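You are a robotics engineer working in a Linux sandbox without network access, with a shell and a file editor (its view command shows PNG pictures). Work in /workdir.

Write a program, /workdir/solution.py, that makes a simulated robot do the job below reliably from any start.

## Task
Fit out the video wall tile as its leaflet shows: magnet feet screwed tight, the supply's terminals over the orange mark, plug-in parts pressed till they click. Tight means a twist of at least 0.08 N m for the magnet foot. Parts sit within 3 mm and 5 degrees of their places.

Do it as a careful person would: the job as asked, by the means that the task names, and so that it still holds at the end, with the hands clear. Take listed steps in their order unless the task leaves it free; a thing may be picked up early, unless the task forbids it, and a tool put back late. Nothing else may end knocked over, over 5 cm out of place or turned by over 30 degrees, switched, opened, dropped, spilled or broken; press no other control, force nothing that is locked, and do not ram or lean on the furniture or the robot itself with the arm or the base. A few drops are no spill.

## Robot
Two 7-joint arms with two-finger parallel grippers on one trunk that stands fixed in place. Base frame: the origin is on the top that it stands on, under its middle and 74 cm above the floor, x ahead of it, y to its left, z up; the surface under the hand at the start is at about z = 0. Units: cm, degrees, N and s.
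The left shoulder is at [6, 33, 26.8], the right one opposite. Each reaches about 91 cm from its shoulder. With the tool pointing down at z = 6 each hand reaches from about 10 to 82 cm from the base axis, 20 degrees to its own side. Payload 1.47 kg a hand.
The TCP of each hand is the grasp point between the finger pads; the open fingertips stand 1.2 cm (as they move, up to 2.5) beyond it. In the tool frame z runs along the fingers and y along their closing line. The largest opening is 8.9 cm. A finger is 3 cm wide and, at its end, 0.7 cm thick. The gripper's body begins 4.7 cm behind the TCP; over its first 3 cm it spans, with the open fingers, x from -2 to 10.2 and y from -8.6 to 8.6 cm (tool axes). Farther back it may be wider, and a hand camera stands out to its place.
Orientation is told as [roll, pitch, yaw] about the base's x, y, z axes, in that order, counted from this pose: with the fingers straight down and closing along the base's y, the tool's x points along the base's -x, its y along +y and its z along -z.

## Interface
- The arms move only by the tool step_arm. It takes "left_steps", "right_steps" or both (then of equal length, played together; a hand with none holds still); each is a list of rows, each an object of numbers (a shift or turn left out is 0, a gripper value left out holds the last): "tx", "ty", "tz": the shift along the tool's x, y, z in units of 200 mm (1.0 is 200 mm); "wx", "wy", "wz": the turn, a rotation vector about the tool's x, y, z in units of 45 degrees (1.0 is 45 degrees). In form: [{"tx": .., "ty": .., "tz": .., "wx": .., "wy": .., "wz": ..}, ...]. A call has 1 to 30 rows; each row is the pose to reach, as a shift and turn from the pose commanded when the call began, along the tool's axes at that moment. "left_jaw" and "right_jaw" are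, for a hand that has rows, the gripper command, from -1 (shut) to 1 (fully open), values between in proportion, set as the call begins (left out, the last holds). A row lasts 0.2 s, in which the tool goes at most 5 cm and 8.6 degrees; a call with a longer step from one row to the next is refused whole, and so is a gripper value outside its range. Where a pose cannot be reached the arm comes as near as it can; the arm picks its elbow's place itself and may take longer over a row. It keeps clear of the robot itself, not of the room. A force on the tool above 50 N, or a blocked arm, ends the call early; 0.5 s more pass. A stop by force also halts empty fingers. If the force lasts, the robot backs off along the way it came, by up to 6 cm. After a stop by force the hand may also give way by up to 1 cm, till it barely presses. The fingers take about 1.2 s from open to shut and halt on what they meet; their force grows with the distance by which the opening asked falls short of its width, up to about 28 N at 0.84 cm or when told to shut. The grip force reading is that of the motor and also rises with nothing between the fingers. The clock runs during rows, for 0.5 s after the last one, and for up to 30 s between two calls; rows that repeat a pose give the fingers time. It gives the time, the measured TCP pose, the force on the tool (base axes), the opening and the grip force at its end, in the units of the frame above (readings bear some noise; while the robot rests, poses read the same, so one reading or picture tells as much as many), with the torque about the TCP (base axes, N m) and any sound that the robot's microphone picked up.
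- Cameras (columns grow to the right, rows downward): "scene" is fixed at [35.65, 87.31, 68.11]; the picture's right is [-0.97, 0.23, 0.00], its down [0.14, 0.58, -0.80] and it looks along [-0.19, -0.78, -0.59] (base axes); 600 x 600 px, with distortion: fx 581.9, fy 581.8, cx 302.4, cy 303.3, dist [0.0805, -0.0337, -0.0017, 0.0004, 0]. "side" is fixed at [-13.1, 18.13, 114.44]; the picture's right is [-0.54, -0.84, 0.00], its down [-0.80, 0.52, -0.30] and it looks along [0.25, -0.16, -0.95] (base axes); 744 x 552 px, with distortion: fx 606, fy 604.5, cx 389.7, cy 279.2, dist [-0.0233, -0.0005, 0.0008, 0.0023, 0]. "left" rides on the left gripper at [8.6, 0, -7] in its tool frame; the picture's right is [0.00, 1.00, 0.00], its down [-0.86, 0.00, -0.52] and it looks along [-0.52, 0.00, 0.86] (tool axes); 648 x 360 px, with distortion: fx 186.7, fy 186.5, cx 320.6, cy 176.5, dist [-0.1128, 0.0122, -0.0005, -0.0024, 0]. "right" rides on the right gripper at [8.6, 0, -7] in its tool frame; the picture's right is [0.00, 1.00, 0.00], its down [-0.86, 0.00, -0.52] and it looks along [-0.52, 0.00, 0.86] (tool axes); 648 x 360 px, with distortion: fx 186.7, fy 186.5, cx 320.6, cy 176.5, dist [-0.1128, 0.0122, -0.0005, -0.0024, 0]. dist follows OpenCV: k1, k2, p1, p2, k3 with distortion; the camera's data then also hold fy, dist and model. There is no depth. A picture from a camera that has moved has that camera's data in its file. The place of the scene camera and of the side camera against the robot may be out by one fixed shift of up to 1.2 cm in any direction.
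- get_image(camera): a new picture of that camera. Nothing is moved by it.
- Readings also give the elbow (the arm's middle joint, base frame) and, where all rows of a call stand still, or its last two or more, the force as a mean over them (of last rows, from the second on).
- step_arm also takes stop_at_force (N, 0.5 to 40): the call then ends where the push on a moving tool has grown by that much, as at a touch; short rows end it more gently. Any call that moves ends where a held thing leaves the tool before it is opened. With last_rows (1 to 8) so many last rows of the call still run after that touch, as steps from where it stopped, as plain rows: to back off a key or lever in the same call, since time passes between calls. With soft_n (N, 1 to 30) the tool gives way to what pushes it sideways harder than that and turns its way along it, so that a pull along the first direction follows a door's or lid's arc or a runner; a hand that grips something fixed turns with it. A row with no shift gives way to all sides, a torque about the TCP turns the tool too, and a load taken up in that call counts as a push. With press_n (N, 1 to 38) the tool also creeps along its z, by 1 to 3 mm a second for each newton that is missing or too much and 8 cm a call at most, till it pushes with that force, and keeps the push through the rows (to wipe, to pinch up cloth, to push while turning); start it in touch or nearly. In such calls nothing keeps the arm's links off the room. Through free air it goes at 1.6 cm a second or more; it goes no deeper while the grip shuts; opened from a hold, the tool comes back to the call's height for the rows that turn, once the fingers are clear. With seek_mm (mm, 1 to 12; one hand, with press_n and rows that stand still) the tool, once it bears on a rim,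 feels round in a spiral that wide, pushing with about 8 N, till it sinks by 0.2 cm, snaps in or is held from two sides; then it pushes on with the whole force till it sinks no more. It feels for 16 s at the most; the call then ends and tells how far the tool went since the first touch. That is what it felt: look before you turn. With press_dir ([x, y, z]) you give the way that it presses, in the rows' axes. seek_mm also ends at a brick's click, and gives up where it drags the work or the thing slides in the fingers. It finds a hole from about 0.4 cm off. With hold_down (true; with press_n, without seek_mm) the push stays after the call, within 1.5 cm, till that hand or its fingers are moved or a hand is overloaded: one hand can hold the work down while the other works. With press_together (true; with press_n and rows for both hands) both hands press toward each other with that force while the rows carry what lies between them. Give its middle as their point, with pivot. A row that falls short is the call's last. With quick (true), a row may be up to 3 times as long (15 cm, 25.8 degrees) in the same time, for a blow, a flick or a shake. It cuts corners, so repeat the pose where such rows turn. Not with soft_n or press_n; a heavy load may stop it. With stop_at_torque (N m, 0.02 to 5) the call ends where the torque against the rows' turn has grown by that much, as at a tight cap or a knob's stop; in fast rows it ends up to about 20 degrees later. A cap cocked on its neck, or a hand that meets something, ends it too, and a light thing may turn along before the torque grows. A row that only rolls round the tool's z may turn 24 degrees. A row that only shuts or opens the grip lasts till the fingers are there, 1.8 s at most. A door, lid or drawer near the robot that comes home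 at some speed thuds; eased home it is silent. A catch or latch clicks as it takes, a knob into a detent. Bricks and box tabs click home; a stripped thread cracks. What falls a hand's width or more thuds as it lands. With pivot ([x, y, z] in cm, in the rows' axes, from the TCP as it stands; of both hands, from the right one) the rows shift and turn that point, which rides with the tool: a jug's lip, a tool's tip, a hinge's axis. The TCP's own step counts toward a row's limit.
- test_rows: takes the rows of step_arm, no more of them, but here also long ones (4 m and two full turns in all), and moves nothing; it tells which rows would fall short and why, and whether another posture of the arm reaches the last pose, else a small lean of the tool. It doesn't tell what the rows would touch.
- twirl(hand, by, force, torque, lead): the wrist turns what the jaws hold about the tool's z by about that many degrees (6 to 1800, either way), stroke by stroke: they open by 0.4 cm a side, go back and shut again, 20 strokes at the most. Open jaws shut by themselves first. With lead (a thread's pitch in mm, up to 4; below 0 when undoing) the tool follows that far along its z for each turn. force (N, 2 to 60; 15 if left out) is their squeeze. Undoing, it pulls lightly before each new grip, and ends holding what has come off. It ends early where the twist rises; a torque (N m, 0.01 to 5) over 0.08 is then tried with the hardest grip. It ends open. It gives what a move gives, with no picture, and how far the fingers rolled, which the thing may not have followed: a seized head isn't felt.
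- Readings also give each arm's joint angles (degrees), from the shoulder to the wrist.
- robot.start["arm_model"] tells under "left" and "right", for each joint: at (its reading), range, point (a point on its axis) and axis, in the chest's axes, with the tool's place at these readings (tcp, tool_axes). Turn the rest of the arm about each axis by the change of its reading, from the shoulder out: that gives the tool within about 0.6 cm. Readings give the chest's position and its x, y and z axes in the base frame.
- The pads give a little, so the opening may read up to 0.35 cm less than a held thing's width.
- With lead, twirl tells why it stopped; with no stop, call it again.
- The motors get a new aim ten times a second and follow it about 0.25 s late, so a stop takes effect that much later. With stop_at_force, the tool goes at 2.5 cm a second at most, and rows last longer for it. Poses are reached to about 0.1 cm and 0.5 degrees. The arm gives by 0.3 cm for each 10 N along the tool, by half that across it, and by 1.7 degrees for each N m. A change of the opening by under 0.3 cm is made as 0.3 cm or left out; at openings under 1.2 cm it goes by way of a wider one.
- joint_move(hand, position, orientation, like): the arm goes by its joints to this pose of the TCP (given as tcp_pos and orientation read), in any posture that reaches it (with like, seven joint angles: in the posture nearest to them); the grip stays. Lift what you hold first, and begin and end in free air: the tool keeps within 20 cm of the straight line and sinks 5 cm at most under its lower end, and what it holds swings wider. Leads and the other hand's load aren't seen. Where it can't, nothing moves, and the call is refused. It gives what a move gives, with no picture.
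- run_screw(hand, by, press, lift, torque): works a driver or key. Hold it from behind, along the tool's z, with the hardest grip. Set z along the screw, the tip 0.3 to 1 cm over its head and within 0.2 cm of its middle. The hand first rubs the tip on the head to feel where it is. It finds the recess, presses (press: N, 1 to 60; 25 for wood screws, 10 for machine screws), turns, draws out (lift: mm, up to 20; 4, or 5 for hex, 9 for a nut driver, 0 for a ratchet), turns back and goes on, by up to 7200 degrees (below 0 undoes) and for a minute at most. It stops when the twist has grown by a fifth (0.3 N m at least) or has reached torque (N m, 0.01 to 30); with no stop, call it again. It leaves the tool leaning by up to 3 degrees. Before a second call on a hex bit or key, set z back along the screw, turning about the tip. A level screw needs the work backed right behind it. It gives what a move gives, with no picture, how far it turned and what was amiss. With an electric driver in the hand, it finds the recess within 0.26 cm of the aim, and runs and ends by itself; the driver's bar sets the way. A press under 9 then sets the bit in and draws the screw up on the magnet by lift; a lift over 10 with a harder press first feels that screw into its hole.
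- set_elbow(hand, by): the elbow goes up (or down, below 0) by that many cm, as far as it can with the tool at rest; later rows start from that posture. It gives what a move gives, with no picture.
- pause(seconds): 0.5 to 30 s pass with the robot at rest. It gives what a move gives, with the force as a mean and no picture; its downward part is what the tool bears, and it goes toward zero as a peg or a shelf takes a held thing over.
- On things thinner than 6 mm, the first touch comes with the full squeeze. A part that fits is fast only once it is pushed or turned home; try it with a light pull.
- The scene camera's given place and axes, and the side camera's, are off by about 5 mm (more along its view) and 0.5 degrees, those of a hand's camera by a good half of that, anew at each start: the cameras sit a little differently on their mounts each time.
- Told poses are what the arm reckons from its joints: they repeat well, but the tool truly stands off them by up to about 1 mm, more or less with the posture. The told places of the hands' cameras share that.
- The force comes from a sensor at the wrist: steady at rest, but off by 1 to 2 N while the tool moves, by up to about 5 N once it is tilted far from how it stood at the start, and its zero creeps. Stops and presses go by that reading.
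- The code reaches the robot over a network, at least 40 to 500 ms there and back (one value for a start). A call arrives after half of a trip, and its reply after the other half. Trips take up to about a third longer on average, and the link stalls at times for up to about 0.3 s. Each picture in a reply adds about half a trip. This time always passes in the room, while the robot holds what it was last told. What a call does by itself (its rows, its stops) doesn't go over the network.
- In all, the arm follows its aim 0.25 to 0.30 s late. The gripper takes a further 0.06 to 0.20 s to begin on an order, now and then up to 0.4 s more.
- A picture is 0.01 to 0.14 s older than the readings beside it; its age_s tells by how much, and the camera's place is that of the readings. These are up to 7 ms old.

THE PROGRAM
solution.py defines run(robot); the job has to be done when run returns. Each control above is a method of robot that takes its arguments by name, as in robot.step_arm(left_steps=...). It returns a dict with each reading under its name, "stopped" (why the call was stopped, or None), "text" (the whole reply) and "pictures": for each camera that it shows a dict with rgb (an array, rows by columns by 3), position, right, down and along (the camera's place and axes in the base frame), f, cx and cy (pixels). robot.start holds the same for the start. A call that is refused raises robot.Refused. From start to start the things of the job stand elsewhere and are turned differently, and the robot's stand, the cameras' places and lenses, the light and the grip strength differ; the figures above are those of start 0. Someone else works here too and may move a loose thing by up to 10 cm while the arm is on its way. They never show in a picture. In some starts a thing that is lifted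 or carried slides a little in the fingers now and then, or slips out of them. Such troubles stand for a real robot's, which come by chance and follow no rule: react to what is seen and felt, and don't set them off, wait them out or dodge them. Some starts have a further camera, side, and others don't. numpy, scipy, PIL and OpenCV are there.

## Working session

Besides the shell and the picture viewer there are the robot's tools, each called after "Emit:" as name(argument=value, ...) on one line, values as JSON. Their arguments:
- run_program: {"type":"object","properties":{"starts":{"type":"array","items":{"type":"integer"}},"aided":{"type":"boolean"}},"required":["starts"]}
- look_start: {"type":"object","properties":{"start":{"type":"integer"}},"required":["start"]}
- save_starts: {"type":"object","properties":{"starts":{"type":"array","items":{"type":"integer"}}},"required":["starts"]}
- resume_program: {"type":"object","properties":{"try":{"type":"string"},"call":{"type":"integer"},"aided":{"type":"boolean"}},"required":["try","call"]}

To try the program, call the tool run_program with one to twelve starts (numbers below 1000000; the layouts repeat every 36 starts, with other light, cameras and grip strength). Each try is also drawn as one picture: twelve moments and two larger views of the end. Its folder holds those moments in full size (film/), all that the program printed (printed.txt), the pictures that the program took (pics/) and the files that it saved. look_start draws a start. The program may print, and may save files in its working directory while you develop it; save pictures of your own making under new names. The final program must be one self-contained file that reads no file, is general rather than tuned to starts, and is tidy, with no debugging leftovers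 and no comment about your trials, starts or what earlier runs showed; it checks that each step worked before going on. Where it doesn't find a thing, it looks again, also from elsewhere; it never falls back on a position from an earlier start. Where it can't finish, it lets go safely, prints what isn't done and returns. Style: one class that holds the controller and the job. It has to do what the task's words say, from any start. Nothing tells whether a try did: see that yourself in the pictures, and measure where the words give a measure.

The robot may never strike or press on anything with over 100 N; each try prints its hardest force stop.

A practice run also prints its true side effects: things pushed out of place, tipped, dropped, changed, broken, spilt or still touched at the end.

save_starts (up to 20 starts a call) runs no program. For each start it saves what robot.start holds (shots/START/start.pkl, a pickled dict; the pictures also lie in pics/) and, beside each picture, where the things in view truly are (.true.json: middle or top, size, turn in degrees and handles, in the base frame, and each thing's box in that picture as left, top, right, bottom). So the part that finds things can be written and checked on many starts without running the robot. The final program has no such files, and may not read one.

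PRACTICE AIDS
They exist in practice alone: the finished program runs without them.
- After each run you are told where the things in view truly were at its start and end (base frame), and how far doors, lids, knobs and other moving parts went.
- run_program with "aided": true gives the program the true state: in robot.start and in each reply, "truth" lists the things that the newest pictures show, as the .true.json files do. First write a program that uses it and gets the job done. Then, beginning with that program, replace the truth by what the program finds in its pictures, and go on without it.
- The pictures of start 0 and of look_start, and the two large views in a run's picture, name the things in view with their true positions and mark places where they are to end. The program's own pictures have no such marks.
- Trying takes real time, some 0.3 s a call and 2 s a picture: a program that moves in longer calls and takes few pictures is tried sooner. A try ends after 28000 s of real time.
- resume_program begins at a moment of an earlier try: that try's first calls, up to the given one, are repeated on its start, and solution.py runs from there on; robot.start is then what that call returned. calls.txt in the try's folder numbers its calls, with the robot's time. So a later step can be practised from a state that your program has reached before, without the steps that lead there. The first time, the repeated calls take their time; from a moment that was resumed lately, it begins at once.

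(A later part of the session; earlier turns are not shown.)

```bash
cd /workdir && cat src/f_motion.py src/g_look.py
```

```text
    # ------------------------------------------------------------------ kinematics

    def read_arm(self, hand):
        """The arm's joint axes and spheres, turned back to zero joint angles."""
        model = self.state["arm_model"][hand]
        frame = pose(self.state["chest position"], np.array(self.state["chest axes"]).T)
        directions, points = [], []
        for axis, point, angle in zip(model["axis"], model["point"], model["at"]):
            directions.append(frame[:3, :3] @ unit(axis))
            points.append(carry(frame, point))
            frame = frame @ pose(point) @ pose(turn=rot(axis, -angle)) @ pose(-np.array(point))
        tool = frame @ pose(model["tcp"], Rotation.from_matrix(np.array(model["tool_axes"]).T).as_matrix())
        mirror = np.array([1, 1 if hand == "right" else -1, 1])
        balls = np.array([(*(points[0] + centre * mirror), radius, link) for link, first, last, radius in LINKS
                          for centre in np.linspace(first, last, 2 + int(np.linalg.norm(np.subtract(first, last)) / 6))])
        cross = np.array([np.cross(np.eye(3), axis) for axis in directions])
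        return Record(axes=np.array(directions), points=np.array(points), tool=tool, cross=cross,
                      limits=np.array(model["range"]), balls=balls[:, :4], links=balls[:, 4].astype(int))

    def link_frames(self, hand, joints):
        arm = self.arms[hand]
        angles = np.radians(np.atleast_2d(joints))[..., None, None]
        steps = np.zeros(angles.shape[:2] + (4, 4))
        steps[..., :3, :3] = np.eye(3) + np.sin(angles) * arm.cross + (1 - np.cos(angles)) * (arm.cross @ arm.cross)
        steps[..., :3, 3] = arm.points - (steps[..., :3, :3] @ arm.points[..., None])[..., 0]
        steps[..., 3, 3] = 1
        frames = np.tile(np.eye(4), (len(steps), 8, 1, 1))
        for joint in range(7):
            frames[:, joint + 1] = frames[:, joint] @ steps[:, joint]
        return frames

    def forward(self, hand, joints):
        return self.link_frames(hand, joints)[:, 7] @ self.arms[hand].tool

    def inverse(self, hand, goals, joints, swivel=1.0):
        """Joint angles for tool poses, from seeds; also tells which were reached within the joints' ranges."""
        arm = self.arms[hand]
        goals = np.broadcast_to(goals, (len(joints), 4, 4))
        joints, missed = np.array(joints, float), np.ones(len(joints))
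        mobility = np.array([1, 1, swivel, 1, 1, 1, 1])
        busy = np.arange(len(joints))
        for _ in range(30):
            frames = self.link_frames(hand, joints[busy])
            tool = frames[:, 7] @ arm.tool
            turn = goals[busy, :3, :3] @ tool[:, :3, :3].transpose(0, 2, 1)
            error = np.c_[(goals[busy, :3, 3] - tool[:, :3, 3]) / 30, Rotation.from_matrix(turn).as_rotvec()]
            missed[busy] = np.linalg.norm(error, axis=1)
            direction = (frames[:, :7, :3, :3] @ arm.axes[..., None])[..., 0]
            point = (frames[:, :7, :3, :3] @ arm.points[..., None])[..., 0] + frames[:, :7, :3, 3]
            lever = np.cross(direction, tool[:, None, :3, 3] - point) / 30
            jacobian = np.concatenate([lever, direction], 2) * mobility[:, None]
            error *= np.minimum(1, 0.6 / np.maximum(missed[busy], 1e-9))[:, None]
            square = jacobian.transpose(0, 2, 1) @ jacobian + 0.002 * np.eye(6)
            joints[busy] += np.degrees((jacobian @ np.linalg.solve(square, error[..., None]))[..., 0]) * mobility
            joints[busy, :6] = np.clip(joints[busy, :6], arm.limits[:6, 0] + 4, arm.limits[:6, 1] - 4)
            busy = busy[missed[busy] > 1e-3]
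            if not len(busy):
                break
        joints[:, 6] = (joints[:, 6] + 180) % 360 - 180
        return joints, (missed < 3e-3) & (np.abs(joints[:, 6]) < arm.limits[6, 1] - 12)

    def postures(self, hand, goals):
        """Elbow-up joint angles for tool poses, and which are in reach. Near the arm's own foot the wrist flips over."""
        arm, goals = self.arms[hand], np.reshape(goals, (-1, 4, 4))
        sense = np.sign(arm.axes[0, 2])

        def solve(seeds, targets):
            rolled = self.forward(hand, seeds)[:, :3, :3].transpose(0, 2, 1) @ targets[:, :3, :3]
            seeds[:, 6] = sense * heading((rolled[:, 0, 0] + rolled[:, 1, 1], rolled[:, 1, 0] - rolled[:, 0, 1]))
            found, reached = self.inverse(hand, targets, seeds, 0.12)
            return found, np.where(reached, self.strain(found), np.inf)

        wrist = goals[:, :3, 3] - 24.7 * goals[:, :3, 2] - arm.points[0]
        bearing, reach, still = sense * heading(wrist.T), np.hypot(wrist[:, 0], wrist[:, 1]), np.zeros(len(goals))
        joints, strain = solve(np.c_[bearing, np.interp(reach, (20, 70), (-45, 50)), still,
                                     np.interp(reach, (20, 70), (165, 60)), still, still + 65, still], goals)
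        for swivel in (50, 70, 92):
            near = np.flatnonzero((reach < 26) & (strain > 2))
            if len(near):
                seeds = np.tile([1.1 * swivel, -20, -swivel, 158, 145, -33, 0], (len(near), 1))
                seeds[:, 0] += bearing[near]
                flipped, other = solve(seeds, goals[near])
                better = other < strain[near]
                joints[near[better]], strain[near[better]] = flipped[better], other[better]
        return joints, np.isfinite(strain)

    def home_postures(self, hand):
        """Where an arm waits: high and out to its own side, or turned to the back to leave all the room."""
        arm = self.arms[hand]
        homes = self.postures(hand, [pose(arm.points[0] + (reach, 0, 12), rot("z", 180) @ DOWN) for reach in (34, 42)])[0]
        homes[:, 0] = np.sign(arm.axes[0, 2] * arm.points[0, 1]) * np.array([60, 157])
        return homes

    def strain(self, joints):
        """How awkward postures are: near a joint's end, stretched out, or with a straight or flipped wrist."""
        joints = np.abs(np.atleast_2d(joints))
        return (np.maximum(joints[:, 6] - 125, 0) / 35 + np.maximum(joints[:, 3] - 160, 0) / 10
                + np.maximum(55 - joints[:, 3], 0) / 20 + np.maximum(30 - joints[:, 5], 0) / 15
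                + joints[:, 2] / 90 + np.clip(joints[:, 4] - 90, 0, 40) / 40 + np.maximum(joints[:, 4] - 150, 0) / 15)

    def failures_near(self, hand, joints):
        """For each posture, how often a step has failed in one like it."""
        return sum(np.abs(joints - failed).max(-1) < 9 for failed in self.failed[hand])

    # ------------------------------------------------------------------ clearance

    def hand_spheres(self, hand, width=None):
        """Spheres in the tool frame of the gripper at an opening, or else of it as it is and of what it holds."""
        balls = [finger_spheres(self.width(hand) if width is None else width), HAND_BODY + (0, 0, 0, 0.4)]
        part = self.held[hand] if width is None else None
        if part is not None:
            own = part.kind.balls
            balls.append(np.c_[carry(part.in_hand, own[:, :3]), own[:, 3]])
        return np.vstack(balls)

    def arm_spheres(self, hand, joints, width=None):
        """Centres, radii and link numbers of all spheres of an arm; the hand counts as link 7."""
        arm, own = self.arms[hand], self.hand_spheres(hand, width)
        points = np.vstack([arm.balls[:, :3], carry(arm.tool, own[:, :3])])
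        links = np.r_[arm.links, [7] * len(own)]
        frames = self.link_frames(hand, joints)[:, links]
        centres = (frames[..., :3, :3] @ points[..., None])[..., 0] + frames[..., :3, 3]
        return centres, np.r_[arm.balls[:, 3], own[:, 3]], links

    def arm_clearance(self, hand, joints, other, width=None):
        """Gap between an arm and the other one."""
        centres, radii, links = self.arm_spheres(hand, joints, width)
        far, far_radii, far_links = self.arm_spheres(OTHER[hand], other)
        return sphere_gaps(centres[:, links >= 2], radii[links >= 2], far, far_radii + BERTH * (far_links <= 2))

    def robot_clearance(self, hand, joints, width=None, other=None):
        """Gap between an arm and itself and the other arm (at its present or at given joint angles)."""
        centres, radii, links = self.arm_spheres(hand, joints, width)
        outer, inner = links >= 5, links <= 2
        return np.minimum(
            self.arm_clearance(hand, joints, self.joints(OTHER[hand]) if other is None else other, width),
            sphere_gaps(centres[:, outer], radii[outer], centres[:, inner], radii[inner] + BERTH * (links[inner] == 0)))

    def best_clearance(self, hand, joints, width):
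        """Gap between an arm and itself and the other arm once that has made way."""
        return self.robot_clearance(hand, joints, width, self.homes[OTHER[hand]][1])

    def room_clearance(self, hand, joints, blocks, width=None):
        """Gap between an arm and some blocks and the trunk."""
        centres, radii, links = self.arm_spheres(hand, joints, width)
        moving = links >= 3
        return np.minimum((box_distances(centres[:, moving], blocks) - (radii + (links < 7))[moving]).min(axis=1),
                          sphere_gaps(centres[:, links >= 2], radii[links >= 2], TRUNK[:, :3], TRUNK[:, 3]))

    def clearance(self, hand, joints, blocks, width=None, other=None):
        return np.minimum(self.room_clearance(hand, joints, blocks, width),
                          self.robot_clearance(hand, joints, width, other))

    def room(self):
        """The wall behind the leaflet, the leaflet and the neighbour's work."""
        if self.tile is None:
            return [block(np.eye(4), (42, -200, 0), (200, 200, 27)), block(np.eye(4), (62, -200, 0), (200, 200, 200))]
        return [block(self.tile, (36.3, -200, 0), (200, 200, 200)),
                block(self.leaflet @ LEAFLET_LEAN, (-0.2, -21.2, 0), (0.6, 21.2, 30.8)),
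                block(self.leaflet, (10, -17, 0), (20, 17, 17)), block(self.tile, (-10.9, 45.8, 0), (0, 57, 1.2)),
                block(self.tile, (-8, 49.5, 0), (8.5, 57, 3.5)), block(self.tile, (-25, 57.5, 0), (40, 200, 13)),
                block(self.tile, (14, 57.5, 0), (40, 200, 27))]

    def obstacles(self, table=3.0, tile=5.5):
        """What a travelling arm keeps away from, with the table and the tile taken to be so high."""
        blocks = self.room() + [block(np.eye(4), (-200, -200, -50), (200, 200, table))]
        return blocks + ([] if self.tile is None else [block(self.tile, (-13.8, -13.8, 0), (13.8, 13.8, tile))])

    # ------------------------------------------------------------------ moving

    def joints(self, hand):
        return np.array(self.state[hand + "_joint angles"], float)

    def tool(self, hand):
        turn = Rotation.from_euler("xyz", self.state[hand + "_orientation"], degrees=True).as_matrix()
        return pose(self.state[hand + "_tcp_pos"], turn @ DOWN)

    def width(self, hand):
        return float(self.state[hand + "_width"])

    def force(self, hand):
        return np.array(self.state[hand + "_wrist_force"], float)

    def call(self, name, **arguments):
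        self.state = getattr(self.robot, name)(**arguments)
        self.sounds += str(self.state.get("heard", ""))
        for hand, part in self.held.items():
            if part and (self.width(hand) < 0.6 * part.width - 0.1
                         or f"({hand} hand): the held thing left" in (self.state["stopped"] or "")):
                self.held[hand], self.slipped_at = None, self.tool(hand)[:3, 3]
                self.upset.append(part.kind.name)
                raise Setback("it slipped out of the fingers")
        return self.state

    def rows(self, hand, goal, speed, turn_speed=7.5):
        """Rows of a straight move from the measured pose; speeds are per row."""
        step = inv(self.tool(hand)) @ goal
        shift, turn = step[:3, 3], Rotation.from_matrix(step[:3, :3]).as_rotvec(degrees=True)
        count = int(np.clip(np.ceil(max(np.linalg.norm(shift) / speed, np.linalg.norm(turn) / turn_speed)), 1, 28))
        values = np.r_[shift / 20, turn / 45]
        return [dict(zip(("tx", "ty", "tz", "wx", "wy", "wz"), map(float, values * row / count)))
                for row in range(1, count + 1)]

    def glide(self, hand, goal, speed=3.0, opening=None, **options):
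        """A straight move; tells whether the tool arrived."""
        options[hand + "_steps"] = self.rows(hand, goal, speed)
        if opening is not None:
            options[hand + "_jaw"] = float(np.clip(2 * opening / OPEN - 1, -1, 1))
        stopped = self.call("step_arm", **options)["stopped"]
        distance, angle = gap(self.tool(hand), goal)
        return not stopped and distance < 0.3 and angle < 2

    def can_glide(self, hand, *goals):
        steps = [self.rows(hand, goal, np.inf, np.inf)[-1] for goal in goals]
        return "fall short" not in self.robot.test_rows(**{hand + "_steps": steps})["text"]

    def set_jaws(self, hand, opening):
        self.call("step_arm", **{hand + "_steps": [{}], hand + "_jaw": float(np.clip(2 * opening / OPEN - 1, -1, 1))})

    def route(self, hand, start, goal, spread):
        """Postures to pass through on straight lines in joint space, or None."""
        blocks = self.obstacles()
        ends = self.clearance(hand, np.array([start, goal]), blocks)

        def clear(first, second):
            line = np.linspace(first, second, 3 + int(np.abs((second - first) * (1, 1, .5, .7, .4, .4, .2)).max() / 2.5))
            line = line[1:-1]
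            tools = self.forward(hand, np.vstack([line, start, goal]))
            away = [np.linalg.norm(tools[:-2, :3, 3] - end[:3, 3], axis=1) for end in tools[-2:]]
            need = np.minimum.reduce([np.full(len(line), 2.2), ends[0] - 0.5 + 0.15 * away[0],
                                      ends[1] - 0.5 + 0.15 * away[1]])
            return (all((self.clearance(hand, line[first_row::4], blocks) >= need[first_row::4]).all()
                        for first_row in range(min(4, len(line)))) and (tools[:-2, 2, 2] < 0.3).all())

        if not self.held[hand] and clear(start, goal):
            return [goal]
        seeds = np.linspace(start, goal, 5)
        straight = self.forward(hand, seeds)
        straight[:, :3, 3] = np.linspace(straight[0, :3, 3], straight[-1, :3, 3], 5)
        lifted, reached = self.inverse(hand, np.vstack([pose((0, 0, up)) @ straight for up in (2, 6, 14)]), np.vstack([seeds] * 3))
        share = self.random.uniform(-0.15, 1.15, (300 * spread, 1))
        extra = start + share * (goal - start) + self.random.normal(size=(len(share), 7)) * (22, 18, 6, 18, 12, 16, 50) * spread
        limits = self.arms[hand].limits
        nodes = np.vstack([lifted[reached], self.homes[hand], np.clip(extra, limits[:, 0] + 12, limits[:, 1] - 8)])
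        nodes = nodes[self.clearance(hand, nodes, blocks) > 2.2][:60 * spread]
        nodes = np.vstack([start, goal, nodes])
        length = np.linalg.norm((nodes[:, None] - nodes) * (1, 1, 1, 1, .6, .6, .3), axis=2) + 25
        if self.held[hand]:
            heights = self.forward(hand, (nodes[:, None] + nodes).reshape(-1, 7) / 2)[:, 2, 3].reshape(length.shape)
            length += 15 * np.maximum(np.maximum(heights, heights.diagonal()) - 16, 0)
        checked = set()
        for _ in range(400 * spread):
            cost, before = csgraph.dijkstra(length, indices=0, return_predecessors=True)
            if cost[1] > 1e4:
                break
            path = [1]
            while path[-1]:
                path.append(before[path[-1]])
            for leg in zip(path[1:], path):
                if leg not in checked and not clear(*nodes[list(leg)]):
                    length[leg] = length[leg[::-1]] = 1e5
                    break
                checked.add(leg)
            else:
                return list(nodes[path[-2::-1]])
        return None

    def low_road(self, hand, path):
        """A path brought down to just over what lies below, so that a part that slips does not fall far."""
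        line = path[:1]
        for node in path[1:]:
            length = max(gap(*self.forward(hand, [line[-1], node]))[0] / 6, np.abs(node - line[-1]).max() / 45)
            line += list(np.linspace(line[-1], node, 5 + 4 * int(length))[1:])
        tools, sinking = self.forward(hand, line), np.ones(len(line), bool)
        outlines = [carry(thing.place, thing.body.corners) for thing in self.holders + self.fitted + self.loose]
        blocks = self.obstacles(0, 2.3) + [block(pose((0, 0, -1.1)), points.min(0), points.max(0)) for points in outlines]
        while sinking.any():
            joints, reached = self.inverse(hand, pose((0, 0, -0.5)) @ tools[sinking], np.array(line)[sinking])
            sinking[sinking] = reached & (self.clearance(hand, joints, blocks) > 2)
            tools[sinking, 2, 3] -= 0.5
        tools[:, 2, 3] = ndimage.maximum_filter(tools[:, 2, 3], 9)
        joints, reached = self.inverse(hand, tools, line)
        safe = self.clearance(hand, joints, blocks) > np.minimum(self.clearance(hand, line, blocks), 2) - 0.5
        return list(joints[::4]) + path[-1:] if (reached & safe).all() else path

    def lean(self, hand, tool, joints, last):
        """A foot is carried aslant, so that it topples if it slips and does not come down on its stud.

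        Gives the pose and the posture for that in place of some others, with room to spare and near a last posture.
        """
        part = self.held[hand]
        place = tool @ part.in_hand
        if part.kind.joint != "screwed" or place[2, 2] < 0.96:
            return tool, joints
        turns = [Rotation.from_rotvec(np.cross(place[:3, 2], rot("z", yaw) @ rot("y", 18) @ Z)).as_matrix()
                 for yaw in range(0, 360, 45)]
        tools = np.array([tool] + [pose(place[:3, 3], turn @ place[:3, :3]) @ inv(part.in_hand) for turn in turns])
        options, reached = self.inverse(hand, tools, [joints] * len(tools))
        room = np.minimum(self.clearance(hand, options, self.surroundings(place[:3, 3], part)), 2.5)
        cost = np.abs(options - last).max(1) / 15 - room + self.strain(options) + 6 * (np.arange(len(tools)) == 0)
        best = np.where(reached & (room >= min(room[0], 0.5)), cost, np.inf).argmin()
        return (tools[best], options[best]) if best else (tool, joints)

    def hop(self, hand, first, second, goal=None):
        """Goes by the joints, in halves where the tool would swing wide.

        A short stretch that the robot refuses is tried as a straight move.
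        """
        line, span = self.forward(hand, np.linspace(first, second, 9)), np.abs(second - first).max()
        places, halfway, goal = line[:, :3, 3], (first + second) / 2, line[-1] if goal is None else goal
        swing = np.linalg.norm(places - np.linspace(places[0], places[-1], 9), axis=1).max()
        if swing < 12 and places[:, 2].min() > places[[0, -1], 2].min() - 3:
            try:
                reply = self.call("joint_move", hand=hand, position=goal[:3, 3].tolist(), orientation=orientation(goal),
                                  like=second.tolist())
                return not reply["stopped"] and gap(self.tool(hand), goal)[0] < 1
            except self.robot.Refused:
                self.note("refused", hand, goal[:3, 3], first, span, repr(__import__("sys").exc_info()[1])[:150])
                if span < 20:
                    return self.can_glide(hand, goal) and self.glide(hand, goal, 2)
        return self.hop(hand, first, halfway) and self.hop(hand, halfway, second, goal)

    def travel(self, hand, joints, goal=None):
        """Takes an arm to a posture through free air; tells whether it got there."""
        start = self.joints(hand)
        if self.held[hand] and self.tool(hand)[2, 2] < -0.65:
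            start = self.inverse(hand, self.tool(hand) @ LOW_HOVER, [start])[0][0]
        path = self.route(hand, start, joints, 1) or self.route(hand, start, joints, 2)
        if path and self.held[hand]:
            path = self.low_road(hand, [start] + path)
            for index, node in enumerate(path[:-1]):
                last = path[index - 1] if index else self.joints(hand)
                path[index] = self.lean(hand, self.forward(hand, node)[0], node, last)[1]
        if path and all(self.hop(hand, self.joints(hand), node, goal if node is path[-1] else None) for node in path):
            return True
        self.note("no travel", hand, bool(path), joints)
        self.failed[hand].append(joints)
        return False

    def waits_at(self, hand):
        """The home posture that an arm is in, if any."""
        return [home for home in self.homes[hand] if np.abs(self.joints(hand) - home).max() < 14]

    def send_home(self, hand, home):
        return np.abs(self.joints(hand) - home).max() < 14 or self.travel(hand, home)

    def go(self, hand, joints, goal=None, home=None):
        """Travels once the other arm has made way; if that one is shut in, this one makes way first."""
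        other = OTHER[hand]
        lower = self.inverse(hand, self.forward(hand, joints) @ inv(HOVER), [joints])[0]
        homes = self.waits_at(other) + list(self.homes[other]) if home is None else [home]
        home = max(homes, key=lambda home: min(self.arm_clearance(hand, np.vstack([joints, lower]), home).min(), 5))
        return ((self.send_home(other, home) or self.send_home(hand, self.homes[hand][0]) and self.send_home(other, home))
                and self.travel(hand, joints, goal))


    # ------------------------------------------------------------------ looking

    def read_camera(self, hand):
        picture = self.robot.get_image(camera=hand)["pictures"][hand]
        optics = dict(focal=np.array([picture["f"], picture["fy"]]), centre=np.array([picture["cx"], picture["cy"]]),
                      lens=picture["dist"], size=np.array(picture["rgb"].shape[1::-1]))
        return Record(optics=optics, mount=MOUNT, gain=np.ones(3), frames=[], table=[])

    def viewpoint(self, hand, joints, other, tool=None):
        """A hand camera's place and what hides things from it, with the arms in the given postures."""
        tool, width = (self.forward(hand, joints)[0], OPEN) if tool is None else (tool, self.width(hand))
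        own, own_radii, links = self.arm_spheres(hand, joints, OPEN)
        far, far_radii, far_links = self.arm_spheres(OTHER[hand], other, OPEN)
        beyond_fingers = (far_links < 7) | (far_radii > 2.2)
        balls = np.vstack([np.c_[own[0], own_radii][links < 6], np.c_[far[0], far_radii][beyond_fingers], TRUNK])
        screens = [(gripper_shape(width), tool),
                   (gripper_shape(self.width(OTHER[hand])), self.forward(OTHER[hand], other)[0])]
        if self.leaflet is not None:
            screens.append((LEAFLET, self.leaflet @ LEAFLET_LEAN))
        return Record(hand=hand, joints=joints, other=other, tool=tool, camera=tool @ self.cameras[hand].mount, screens=screens,
                      balls=balls, **self.cameras[hand].optics)

    def take_picture(self, hand):
        self.call("pause", seconds=0.5)
        return self.robot.get_image(camera=hand)["pictures"][hand]["rgb"]

    def see(self, hand):
        rgb = cv2.GaussianBlur(np.float32(self.take_picture(hand)), (0, 0), 0.5)
        if self.width(hand) > OPEN - 0.05 and len(self.cameras[hand].frames) < 8:
            self.calibrate(hand, rgb)
        view = self.viewpoint(hand, self.joints(hand), self.joints(OTHER[hand]), self.tool(hand))
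        view.rgb, view.tones = rgb, self.develop(hand, rgb)
        return view

    def see_again(self, old):
        """A picture with both arms as they stood for an earlier one, which is developed anew to match it; or None."""
        if not self.go(old.hand, old.joints, old.tool, old.other):
            return None
        self.set_jaws(old.hand, OPEN)
        view = self.see(old.hand)
        old.camera, old.tones = old.tool @ self.cameras[old.hand].mount, self.develop(old.hand, old.rgb)
        return view

    def develop(self, hand, rgb):
        """A picture's tones, exposed so that the table has its usual brightness."""
        rgb = rgb * np.float32(self.cameras[hand].gain)
        some = rgb[10:290:4, 80:570:4].reshape(-1, 3)
        table = some[is_table(tone(some))]
        return tone(rgb * (sum(PALETTE["table"]) / np.percentile(table.sum(1), 60) if len(table) > 400 else 1))

    def calibrate(self, hand, rgb):
        """Takes a camera's colour balance from the table and its seat on the hand from the open fingers."""
        camera = self.cameras[hand]
        camera.frames.append(rgb)
        middle = rgb[20:190:3, 150:500:3].reshape(-1, 3)
        camera.table += list(middle[is_table(tone(middle))])
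        if len(camera.table) > 200:
            camera.gain = PALETTE["table"] / np.median(camera.table, axis=0)
        view = self.viewpoint(hand, self.joints(hand), self.joints(OTHER[hand]), np.eye(4))
        view.camera, view.screens, view.balls = MOUNT, [], np.zeros((0, 4))
        view.tones = tone(np.mean(camera.frames, axis=0) * camera.gain)
        pads, support = align(OPEN_PADS, np.eye(4), [view], (0.3, 0.3, 0.3, 0, 0, 0),
                              reaches=(12, 8, 5, 3, 2, 1.5))
        if support > 0.7:
            camera.mount = inv(pads) @ MOUNT

    def look_at(self, point, distance, hands=HANDS, unlike=()):
        """A picture of a point from as steeply above as can be; with unlike, from another side than those views."""
        point, options = np.array(point, float), []
        back = pose(-carry(MOUNT, distance * unit((0, -0.36, 1))))
        tools = np.array([pose(point, rot("z", yaw) @ rot("x", roll) @ rot("y", -lean) @ DOWN) @ back
                          for yaw in range(0, 360, 30)
                          for lean, roll in ((-8, 0), (10, 0), (28, 0), (-28, 0), (0, 25), (0, -25))])
        sights = unit((tools @ MOUNT)[:, :3, 3] - point)
        slant = np.degrees(np.arccos(sights[:, 2])) / 15
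        for view in unlike:
            apart = np.degrees(np.arccos(np.clip(sights @ unit(view.camera[:3, 3] - point), -1, 1)))
            slant += np.maximum(35 - apart, 0) / 5
        for hand in hands:
            joints, reached = self.postures(hand, tools)
            room = np.minimum(self.room_clearance(hand, joints, self.obstacles(), OPEN),
                              self.best_clearance(hand, joints, OPEN))
            cost = slant + self.strain(joints) + np.abs(joints - self.joints(hand)).max(1) / 150
            cost += 4 * self.failures_near(hand, joints) + np.maximum(3 - room, 0)
            cost += (not self.waits_at(OTHER[hand])) + (self.arm_clearance(hand, joints, self.homes[OTHER[hand]][0]) < 6)
            options += [(cost[index], hand, joints[index]) for index in np.flatnonzero(reached & (room > 1.5))]
        around = point + [(0, 0, 0), (1.5, 0, 0), (-1.5, 0, 0), (0, 1.5, 0), (0, -1.5, 0)]
        for _, hand, joints in sorted(options, key=lambda option: option[0])[:25]:
            if visible(self.viewpoint(hand, joints, self.homes[OTHER[hand]][1]), around).all() and self.go(hand, joints):
                if self.width(hand) < OPEN - 0.05:
                    self.set_jaws(hand, OPEN)
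                return self.see(hand)
        return None
```

```bash
cd /workdir && cat src/h_find.py src/i_plan.py
```

```text
    # ------------------------------------------------------------------ finding things

    def find_tile(self):
        """Finds the tile from high up, then measures it and the leaflet from near."""
        for spot in ((32, -15), (32, -40), (32, 10), (32, -65), (32, 35), (50, -15), (15, -15)):
            view = self.look_at((*spot, 0), 44)
            for find in search(scan(view, [], spot, 90), TILE_REST, 0.45)[:2] if view else []:
                near = self.look_at(carry(find.place, (-4, 0, 2)), 30) or view
                place, support = align(TILE, find.place, [near], (1, 1, 0, 0, 0, 6), reaches=(8, 6, 4, 3, 2, 1.5))
                if support > 0.45:
                    face, support = align(LEAFLET, place @ pose((15.9, 0, 0)) @ LEAFLET_LEAN, [near, view],
                                          (1.5, 1.5, 0, 0, 0, 2), reaches=(12, 8, 5, 3, 2))
                    self.tile, self.leaflet = place, face @ inv(LEAFLET_LEAN)
                    return
        raise Setback("the tile is not to be found")

    def fixed_things(self):
        return [Record(body=TILE, place=self.tile), Record(body=FIXTURE, place=self.tile),
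                Record(body=LEAFLET_STAND, place=self.leaflet)] + self.fitted

    def ground_things(self):
        return self.fixed_things() + self.holders

    def on_bench(self, points):
        """Which points lie over this job's part of the table."""
        local = carry(inv(self.tile), points)
        posts = np.min([np.linalg.norm((points - arm.points[0])[:, :2], axis=1) for arm in self.arms.values()], axis=0)
        return ((points[:, 0] > -4.8) & (local[:, 0] < 36) & (local[:, 1] > -56) & (local[:, 1] < 52)
                & (np.abs(local[:, :2]).max(1) > 12.5) & (posts > 6.5))

    def on_bench_or_tile(self, points):
        return self.on_bench(points) | (np.abs(carry(inv(self.tile), points)[..., :2]).max(-1) < 16)

    def rests_of(self, *kinds):
        return [rest for made in kinds for rest in made.rests + made.fallen * (made.name in self.upset)]

    def detect(self, looks, size, rests, known, least, within=None):
        """The things in squares of some views. What explains most of a picture is believed first."""
        finds, believed = [], []
        for view, centre in looks:
            patch = scan(view, known, centre, size, within or self.on_bench)
            finds += [find for rest in rests for find in search(patch, rest, min(least, 0.42))]
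        for find in sorted(finds, key=lambda find: -find.gain):
            ray = middle(find) + np.outer(np.arange(-2, 3, 0.4), unit(find.view.camera[:3, 3] - middle(find)))
            if (box_distances(ray, blocks_of(believed)).min() > 0.3 and box_distances(middle(find), self.room()) > 0.2
                    and all(np.linalg.norm(middle(find) - middle(thing)) > 1.5 for thing in believed)):
                find.place = align(find.body, find.place, [find.view], (0.4, 0.4, 0, 0, 0, 8), reaches=(3, 2, 1.5))[0]
                find.like = likeness(find.view, find.body, find.place, known)
                if find.like > least:
                    believed.append(find)
        return believed

    def detect_parts(self, looks, size, sought=None):
        """The parts in some views. For one that has fallen, the tile is searched too and less likeness will do."""
        known = self.ground_things()
        finds = self.detect(looks, size, self.rests_of(*filter(self.free_seats, PARTS)), known, 0.56)
        if sought and sought.name in self.upset:
            others = known + [find for find in finds if find.kind is not sought]
            faint = self.detect(looks, size, self.rests_of(sought), others, 0.33, self.on_bench_or_tile)
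            finds += [find for find in faint if box_distances(middle(find), blocks_of(finds)) > 1
                      and box_distances(middle(find), blocks_of(self.fitted)) > 0]
            for find in self.in_seats(sought):
                find.like = max(likeness(view, find.body, find.place, known) for view, _ in looks)
                finds += [find] if find.like > 0.45 else []
        return self.discount(finds)

    def in_seats(self, made):
        """Parts of a kind as they would stand loose in the mouths of its free sockets."""
        return [Record(kind=made, rest=made.rests[0], body=made.body, like=1.9, traced=True, seat=seat,
                       place=pose((0, 0, 0.6 * made.rim)) @ self.tile @ seat) for seat in self.free_seats(made)]

    def others(self, part):
        """The loose parts beside one: of each kind the likeliest finds, as many as are still to be fitted."""
        finds = [thing for thing in sorted(self.loose, key=lambda thing: -thing.like) if thing is not part and thing.like > 0.5]
        return [thing for made in PARTS for thing in
                [thing for thing in finds if thing.kind is made][:max(len(self.free_seats(made)) - (part.kind is made), 0)]]

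    def discount(self, finds):
        """Lowers the belief in finds where a closer look has shown nothing before."""
        for find, (made, point) in itertools.product(finds, self.phantoms):
            find.like *= 0.8 if find.kind is made and np.linalg.norm((middle(find) - point)[:2]) < 1.5 else 1
        return sorted(finds, key=lambda find: -find.like)

    def find_holders(self, looks):
        """Takes the best match for each holder; one found earlier stays unless the new match is nearly as good."""
        known = self.fixed_things()
        finds = [find for view, centre in looks for patch in [scan(view, known, centre, 44, self.on_bench)]
                 for rest in self.rests_of(*HOLDERS) for find in search(patch, rest, 0.6)]
        for find in finds:
            find.place, support = align(find.body, find.place, [find.view], (1, 1, 0, 0, 0, 8), reaches=(8, 5, 3, 2, 1.5))
            find.like = support + likeness(find.view, find.body, find.place, known)
        ranked = sorted(self.holders + finds, key=lambda find: find.like - 0.2 * any(find is old for old in self.holders))
        self.holders = list({holder.kind.name: holder for holder in ranked if holder.like > 1.2}.values())

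    def survey(self, spots, sought=None):
        """Looks at spots given in the tile's frame and notes all that lies about."""
        points = [carry(self.tile, (*spot, 0)) for spot in spots]
        looks = [(view, point) for point in points for view in [self.look_at(point, 30)] if view]
        self.find_holders(looks)
        self.loose, self.album = self.detect_parts(looks, 44, sought), self.album or looks

    def trace(self, made, near):
        """Takes pictures of the first survey again: what has turned up since may be a part that has got lost."""
        added, finds = self.fitted + [thing for thing in self.loose if thing.kind is not made and thing.like > 1], []
        for old, point in sorted(self.album, key=lambda look: np.linalg.norm(look[1] - near)):
            view = self.see_again(old)
            if view:
                patch = since(old, scan(view, self.ground_things() + added, point, 44, self.on_bench_or_tile), added)
                fresh = [find for rest in self.rests_of(made) for find in search(patch, rest, 0.2)]
                for find in fresh:
                    find.like, find.traced = find.score * (1 + unit(view.camera[:3, 3] - middle(find))[2]), True
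                finds += self.discount(fresh)
            if max((find.like for find in finds), default=0) > 1.4:
                break
        traced = []
        for find in sorted(finds, key=lambda find: -find.like):
            if len(traced) < 2 and box_distances(middle(find), blocks_of(traced)) > 1.5:
                traced.append(find)
        self.note("traced", *[(*middle(find).round(1), find.like) for find in traced])
        self.loose = traced + [thing for thing in self.loose
                               if thing.kind is not made or box_distances(middle(thing), blocks_of(traced)) > 1]

    def examine(self, thing):
        """Finds a part anew in near views, and how it rests. One that was traced is sure to be near its spot."""
        first = self.look_at(middle(thing), 19) or self.look_at(middle(thing), 27) or self.look_at(middle(thing), 38)
        if first is None:
            thing.like -= 0.3
            raise Setback("no camera gets a view of it")
        traced, finds = getattr(thing, "traced", False), self.detect_parts([(first, middle(thing))], 30, thing.kind)
        finds = [find for find in finds if np.linalg.norm((middle(find) - middle(thing))[:2]) < 13]
        thing.like = likeness(first, thing.body, thing.place, self.ground_things()) - 0.15
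        part = min([thing] + [find for find in finds if find.kind is thing.kind],
                   key=lambda find: np.linalg.norm((middle(find) - middle(thing))[:2]) - (4 if traced else 30) * find.like)
        finds = [part] + [find for find in finds if box_distances(middle(find), blocks_of([part])) > 0.3]
        self.loose = [find for find in finds if find is not part] + [
            old for old in self.loose if old is not thing and box_distances(middle(old), blocks_of(finds)) > 0.7]
        views = [first]
        for _ in range(2):
            view = self.look_at(middle(part), 17, [first.hand], views) or self.look_at(middle(part), 20, unlike=views)
            views += [view] if view else []
            fit = self.measure(part, views)
            if fit.score > 1.35 and not fit.tilted or fit.score < 0.7:
                break
        if fit.score < 1.05 - 0.2 * traced - 0.01 * self.setbacks:
            self.phantoms.append((part.kind, middle(part)))
            raise Setback("it is not where it was thought to be")
        part.rest, part.body, part.place, part.tilted = fit.rest, fit.rest.body, fit.place, fit.tilted
        part.like, part.traced = 0.8 - 0.02 * self.setbacks, traced
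        self.loose = [part] + [thing for thing in self.loose
                               if box_distances(carry(thing.place, thing.body.core), blocks_of([part])).min() > 0]
        return part

    def measure(self, part, views):
        """Tries each way that a part may rest against some views; gives the one that fits best."""
        known, solid = self.ground_things() + self.others(part), blocks_of(self.fixed_things()[:2] + self.holders)
        solid += self.room()

        def tried(rest, place, freedom, tilted=False):
            place, support = align(rest.body, place, views, freedom, place[:3, :3] if tilted else np.eye(3),
                                   (7, 5, 3, 2, 1.5) if tilted else (5, 3, 2, 1.5))
            looks = np.mean([likeness(view, rest.body, place, known) for view in views])
            points = carry(place, rest.body.points)
            on_table = abs(points[:, 2].min()) < 0.05
            borne = points[:, 2].min() > -0.3 and box_distances(points - (0, 0, 0.45), blocks_of(known)).min() < 0
            buried, twice = (box_distances(carry(place, rest.body.core), blocks).min() < -0.05
                             for blocks in (solid, blocks_of(self.fitted)))
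            return Record(rest=rest, place=place, tilted=tilted,
                          score=support + looks - 0.06 * tilted - 0.3 * (not (borne or on_table and not tilted))
                          - 0.4 * buried - twice)

        sight = views[0].camera[:3, 3] - middle(part)
        lowest = carry(part.place, part.body.corners)[:, 2].min()
        places = [pose(sight * (height - lowest) / sight[2]) @ part.place for height in np.arange(0, lowest + 3, 0.3)]
        likeliest = max(places, key=lambda place: likeness(views[-1], part.body, place, known))
        trials = [tried(rest, place @ inv(part.rest.pose) @ flat(0, 0, 0, yaw) @ rest.pose,
                        (0.4, 0.4, rise, 0, 0, 12 if rest.period else 0))
                  for place, rise in ((places[0], 0), (likeliest, 0.3)) for rest in self.rests_of(part.kind)
                  for yaw in range(0, rest.period or 1, 90 if rest is part.rest or part.rest.period else 30)]
        best = max(trials, key=lambda trial: trial.score)
        trials += [tried(best.rest, best.place @ pose(shift * X), (0.4, 0.4, 0.1, 0, 0, 5))
                   for shift in (-1.6, -0.8, 0.8, 1.6) if part.body.radius > 3.5]
        trials.sort(key=lambda trial: -trial.score)
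        leans = [np.eye(3)] + [rot(axis, angle) for axis in "xy" for angle in (-35, -17, 17, 35)]
        freedom = (0.4, 0.4, 0.4, 10, 10, 0 if len(part.kind.turns) > 2 else 10)
        for level in trials[:1 if trials[0].score > 1.45 else 3]:
            centre = pose(carry(level.place, level.rest.body.middle), (level.place @ inv(level.rest.pose))[:3, :3])
            for lean in leans[:1 if trials[0].score > 1.45 else None]:
                place = centre @ pose(turn=lean) @ inv(centre) @ level.place
                sunk = min(carry(place, level.rest.body.corners)[:, 2].min(), 0)
                trial = tried(level.rest, pose(-sight * sunk / sight[2]) @ place, freedom, True)
                trials += [trial] if gap(trial.place, level.place)[1] > 4 else []
        best = max(trials, key=lambda trial: trial.score)
        self.note("measured", [best.rest is r for r in self.rests_of(part.kind)].index(True), carry(best.place, best.rest.body.middle), np.sort([t.score for t in trials])[::-1][:3], "TILTED" * best.tilted, np.degrees(np.arccos(best.place[2, 2].clip(-1, 1))))
        return best

    # ------------------------------------------------------------------ planning

    def surroundings(self, point, part):
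        """The blocks that a hand at work on a part near a point has to keep off."""
        things = self.ground_things() + self.others(part)
        return self.room() + [item for item in blocks_of(things) if box_distances(point, [item]) < 16]

    def hand_gaps(self, tools, openings, blocks):
        """Gaps between the empty hand, at some poses and openings, and some blocks or the table."""
        gaps = np.zeros(len(tools))
        for opening in set(openings):
            balls, chosen = self.hand_spheres(None, opening), openings == opening
            centres = balls[:, :3] @ tools[chosen, :3, :3].transpose(0, 2, 1) + tools[chosen, None, :3, 3]
            room = np.minimum(box_distances(centres, blocks), centres[..., 2] + 0.7) - balls[:, 3]
            gaps[chosen] = np.where((centres[..., 2] - balls[:, 3]).min(1) > 0, room.min(1), -1)
        return gaps

    def approaches(self, part, place, choices, hands=HANDS, besides=(), turns=None):
        """The ways to come down on a part at a place with some grasps, the best first. besides: things yet to come."""
        pairs = [(grasp, turn @ grasp.pose) for grasp in choices for turn in turns or part.kind.turns]
        pairs = [pair for pair in pairs if (place @ pair[1])[2, 2] < -0.65]
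        if not pairs:
            return []
        tools, widths = place @ np.array([pair[1] for pair in pairs]), np.array([pair[0].width for pair in pairs])
        blocks, ways = self.surroundings(place[:3, 3], part) + blocks_of(besides), []
        tall = [item for item in self.room() if box_distances(place[:3, 3], [item]) < 20]
        shut = self.hand_gaps(tools, widths, blocks)
        worth = np.array([np.minimum.reduce(
            [shut, np.full(len(tools), 0.3 * play), self.hand_gaps(tools, widths + play, blocks)]
            + [self.hand_gaps(tools @ pose((0, 0, -up)), widths + play, tall) for up in (2, 4, 6) if tall]) for play in PLAY])
        free = np.flatnonzero(worth.max(0) > -0.02)
        missed = sum((np.linalg.norm(tools[free, :3, 3] - tool[:3, 3], axis=1) < 0.6)
                     & (np.abs(tools[free, :3, 1] @ tool[:3, 1]) > 0.95) for tool in self.misses)
        for hand in hands if len(free) else ():
            low, reached = self.postures(hand, tools[free])
            high, also = self.inverse(hand, tools[free] @ HOVER, low)
            own, room = np.min([(self.best_clearance(hand, joints, 4), self.room_clearance(hand, joints, self.room(), 4))
                                for joints in (low, high)], axis=0)
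            cost = (np.maximum(self.strain(low), self.strain(high)) + np.maximum(2.5 - room, 0) + 6 * (room < 0.3)
                    + (1 + 0.3 * self.setbacks) * np.maximum(2 - own, 0) ** 2
                    + 6 * (0.45 - worth[:, free].max(0)) + np.degrees(np.arccos(-tools[free, 2, 2].clip(-1, 1))) / 15
                    + 4 * self.failures_near(hand, high) + 3 * missed)
            for row in np.flatnonzero(reached & also & (room > -0.2) & (own > -0.6) & (np.abs(high - low).max(1) < 35)):
                grasp, turned = pairs[free[row]]
                ways.append(Record(hand=hand, grasp=grasp, pose=turned, joints=high[row], cost=cost[row] + grasp.cost,
                                   opening=grasp.width + PLAY[worth[:, free[row]].argmax()]))
        return sorted(ways, key=lambda way: way.cost)

    def plan(self, part, aside=False):
        """How to take a part up, and how it is then fitted or where it is laid down first; or None."""
        def meant_to(*uses):
            return [grasp for grasp in part.kind.grasps if grasp.use in uses]

        def straight(place):
            plans = [Record(way=way, fit=fit, relay=None, cost=way.cost + fit.cost)
                     for way in self.approaches(part, place, meant_to("fit", "give"))[:60] for fit in fits
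                     if (fit.grasp is way.grasp and fit.hand == way.hand
                         or way.grasp.use == "give" and fit.hand != way.hand and not fit.grasp.cost)]
            return min(plans, key=lambda plan: plan.cost, default=Record(cost=np.inf))

        fits = list({(id(seat), way.hand, id(way.grasp)): way for seat in self.free_seats(part.kind) for way in
                     self.approaches(part, self.tile @ seat, meant_to("fit"))[::-1]}.values())
        best, least = straight(part.place), min((fit.cost for fit in fits), default=0)
        best.cost += np.inf if aside else 8 * part.tilted
        takes = self.approaches(part, part.place, meant_to("move", "give")) if best.cost > least + 4 else []
        # A foot topples when it is stood on the table, so it goes to its socket however it is held.
        topples = part.kind.joint == "screwed" and part.rest is not part.kind.rests[1] and part.rest.pose[2, 2] > 0
        for way in list({(way.hand, id(way.grasp)): way for way in takes[::-1]}.values())[::-1][:8] if topples else ():
            for seat in self.free_seats(part.kind):
                for fit in self.approaches(part, self.tile @ seat, [way.grasp], [way.hand])[:1]:
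                    if way.cost + fit.cost + 2 < best.cost:
                        best = Record(way=way, fit=fit, relay=None, cost=way.cost + fit.cost + 2)
        for place in self.free_places(part) if takes and not (topples and np.isfinite(best.cost)) else ():
            later = straight(place).cost
            puts = self.approaches(part, place, meant_to("move", "give")) if later < least + 3 else []
            for put in puts:
                way = next((way for way in takes if way.hand == put.hand and way.grasp is put.grasp), None)
                if way and way.cost + put.cost + later + 2 < best.cost:
                    best = Record(way=way, relay=place, cost=way.cost + put.cost + later + 2)
            if best.cost < takes[0].cost + least + 4:
                break
        return best if np.isfinite(best.cost) else None

    def free_places(self, part):
        """Poses on the open table where a part may be laid down as it rests now, the handiest first."""
        points = np.array([(x, y, 0.0) for x in range(6, 62, 2) for y in range(-60, 50, 2)])
        turns = [flat(0, 0, 0, yaw) @ part.rest.pose for yaw in range(0, part.rest.period or 1, 45)]
        points = points[self.on_bench(points) & (carry(inv(self.tile), points)[:, 1] < 38)]
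        outlines = points[:, None, None] + np.array([carry(turn, part.kind.balls[:, :3]) for turn in turns]) * (1, 1, 0)
        things = self.ground_things() + self.others(part)
        reaches = np.array([np.linalg.norm(outlines - arm.points[0] * (1, 1, 0), axis=-1) for arm in self.arms.values()])
        room = np.minimum.reduce([box_distances(outlines + (0, 0, 0.3), self.room() + blocks_of(things)), reaches.min(0) - 10,
                                  np.linalg.norm(outlines, axis=-1) - 7]).min(-1) - part.kind.balls[0, 3]
        cost = np.where(room > 1, np.abs(reaches.mean(-1) - 42).sum(0) / 10 - np.minimum(room, 5), np.inf)
        for _ in range(8):
            best = cost.min(1).argmin()
            for turn in np.argsort(cost[best]):
                if np.isfinite(cost[best, turn]):
                    yield pose(points[best]) @ turns[turn]
            cost[np.linalg.norm(points - points[best], axis=1) < 8] = np.inf

    def shoves(self, part):
        """Ways to move a part with the shut fingertips to where it has more room: from behind, or dragged by its top."""
        centre, outline = middle(part), carry(part.place, part.body.points)
        floor, top = max(outline[:, 2].min(), 0), outline[:, 2].max()
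        blocks = [(to_box, half) for to_box, half in self.surroundings(centre, part)
                  if inv(to_box)[2, 3] + np.abs(to_box[:3, 2]) @ half > floor + 0.3]
        posts = np.array([arm.points[0] for arm in self.arms.values()] + [np.zeros(3)])[:, :2]
        column = centre + np.outer(np.arange(2, 14, 2), Z)

        def room(shift):
            """The gap round the part, and how open it lies to a hand from above."""
            around = box_distances(outline + shift, blocks).min()
            return around, min(around, box_distances(column + shift, blocks).min() - 3,
                               np.linalg.norm((outline + shift)[:, None, :2] - posts, axis=-1).min() - 7.5, 4)

        ways = []
        for yaw in range(0, 360, 30):
            place, ahead = flat(*centre[:2], floor, yaw), rot("z", yaw)[:, 0]
            around, gains = np.array([room(ahead * length) for length in range(9)]).T
            gains = gains - gains[0] - 0.04 * np.arange(9) - np.maximum(min(around[0], 0) - np.minimum.accumulate(around), 0) * 4
            length = 1 + gains[1:].argmax()
            if gains[length] > -0.5 and (floor > 2 or self.on_bench(np.array([centre + (length + 4) * ahead]))[0]):
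                own = carry(inv(place), outline)
                crest = own[own[:, 2] > top - floor - 0.1].mean(0)
                tips = [tip for turn in PRODS for tip in prods(turn, own[:, 0].min(), crest)]
                ends = self.approaches(part, pose(length * ahead) @ place, tips, turns=[np.eye(4)])
                ways += [Record(way=way, place=place, shift=length * ahead, cost=way.cost + end.cost - 4 * gains[length])
                         for way in self.approaches(part, place, tips, turns=[np.eye(4)]) for end in ends
                         if end.grasp is way.grasp and end.hand == way.hand]
        return sorted(ways, key=lambda way: way.cost)

    def meeting(self, giver, fit):
        """Postures in which one hand holds its part out and the other can take it as it is to be fitted."""
        part, taker = self.held[giver], OTHER[giver]
        takes = [part.in_hand @ turn @ fit.grasp.pose for turn in part.kind.turns]
        across = min(abs(take[1, 1]) for take in takes) + 0.05
        takes = [take for take in takes if abs(take[1, 1]) < across]
        toward = 90 if giver == "right" else -90
        turns = [rot("z", toward + yaw) @ rot("y", -lean) @ DOWN @ rot("z", spin)
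                 for yaw in range(-60, 61, 20) for lean in (30, 45, 60, 75, 90) for spin in range(0, 360, 90)]
        points = np.array(list(itertools.product((18, 24, 30, 38, 46), range(-24, 25, 8), (9, 12, 15))))
        over_tile = np.clip(17 - np.abs(carry(inv(self.tile), points)[:, :2]).max(1), 0, 4) / 3
        extras = over_tile + np.abs(points[:, 1]) / 40 + points[:, 2] / 4
        pairs = [(pose(point, turn) @ pose(-part.in_hand[:3, 3]), take, extra) for turn in turns for take in takes
                 if (turn @ take[:3, 2])[2] < 0.1 for point, extra in zip(points, extras)]
        pairs = [pairs[index] for index in self.random.permutation(len(pairs))[:1500]]
        gives, takes, cost = (np.array(values) for values in zip(*pairs))
        giving, reached = self.postures(giver, gives)
        taking, also = self.postures(taker, gives @ takes @ STAND_OFF[0])
        closed, near = self.inverse(taker, gives @ takes, taking)
        kept = np.flatnonzero(reached & also & near & (np.abs(closed - taking).max(1) < 25))
        width, blocks = fit.grasp.width + PLAY[0], self.obstacles()
        room = np.minimum.reduce([self.room_clearance(giver, giving[kept], blocks),
                                  self.clearance(taker, taking[kept], blocks, width, giving[kept]),
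                                  self.robot_clearance(giver, giving[kept], None, taking[kept]),
                                  self.room_clearance(taker, closed[kept], blocks, width)])
        cost = (cost[kept] + self.strain(giving[kept]) + self.strain(taking[kept]) + self.strain(closed[kept])
                + np.maximum(3 - room, 0) + np.where(room > 1, 0, np.inf))
        return [Record(give=gives[kept[row]], take=takes[kept[row]], giving=giving[kept[row]], taking=taking[kept[row]],
                       cost=cost[row]) for row in np.argsort(cost)[:6] if np.isfinite(cost[row])]
```

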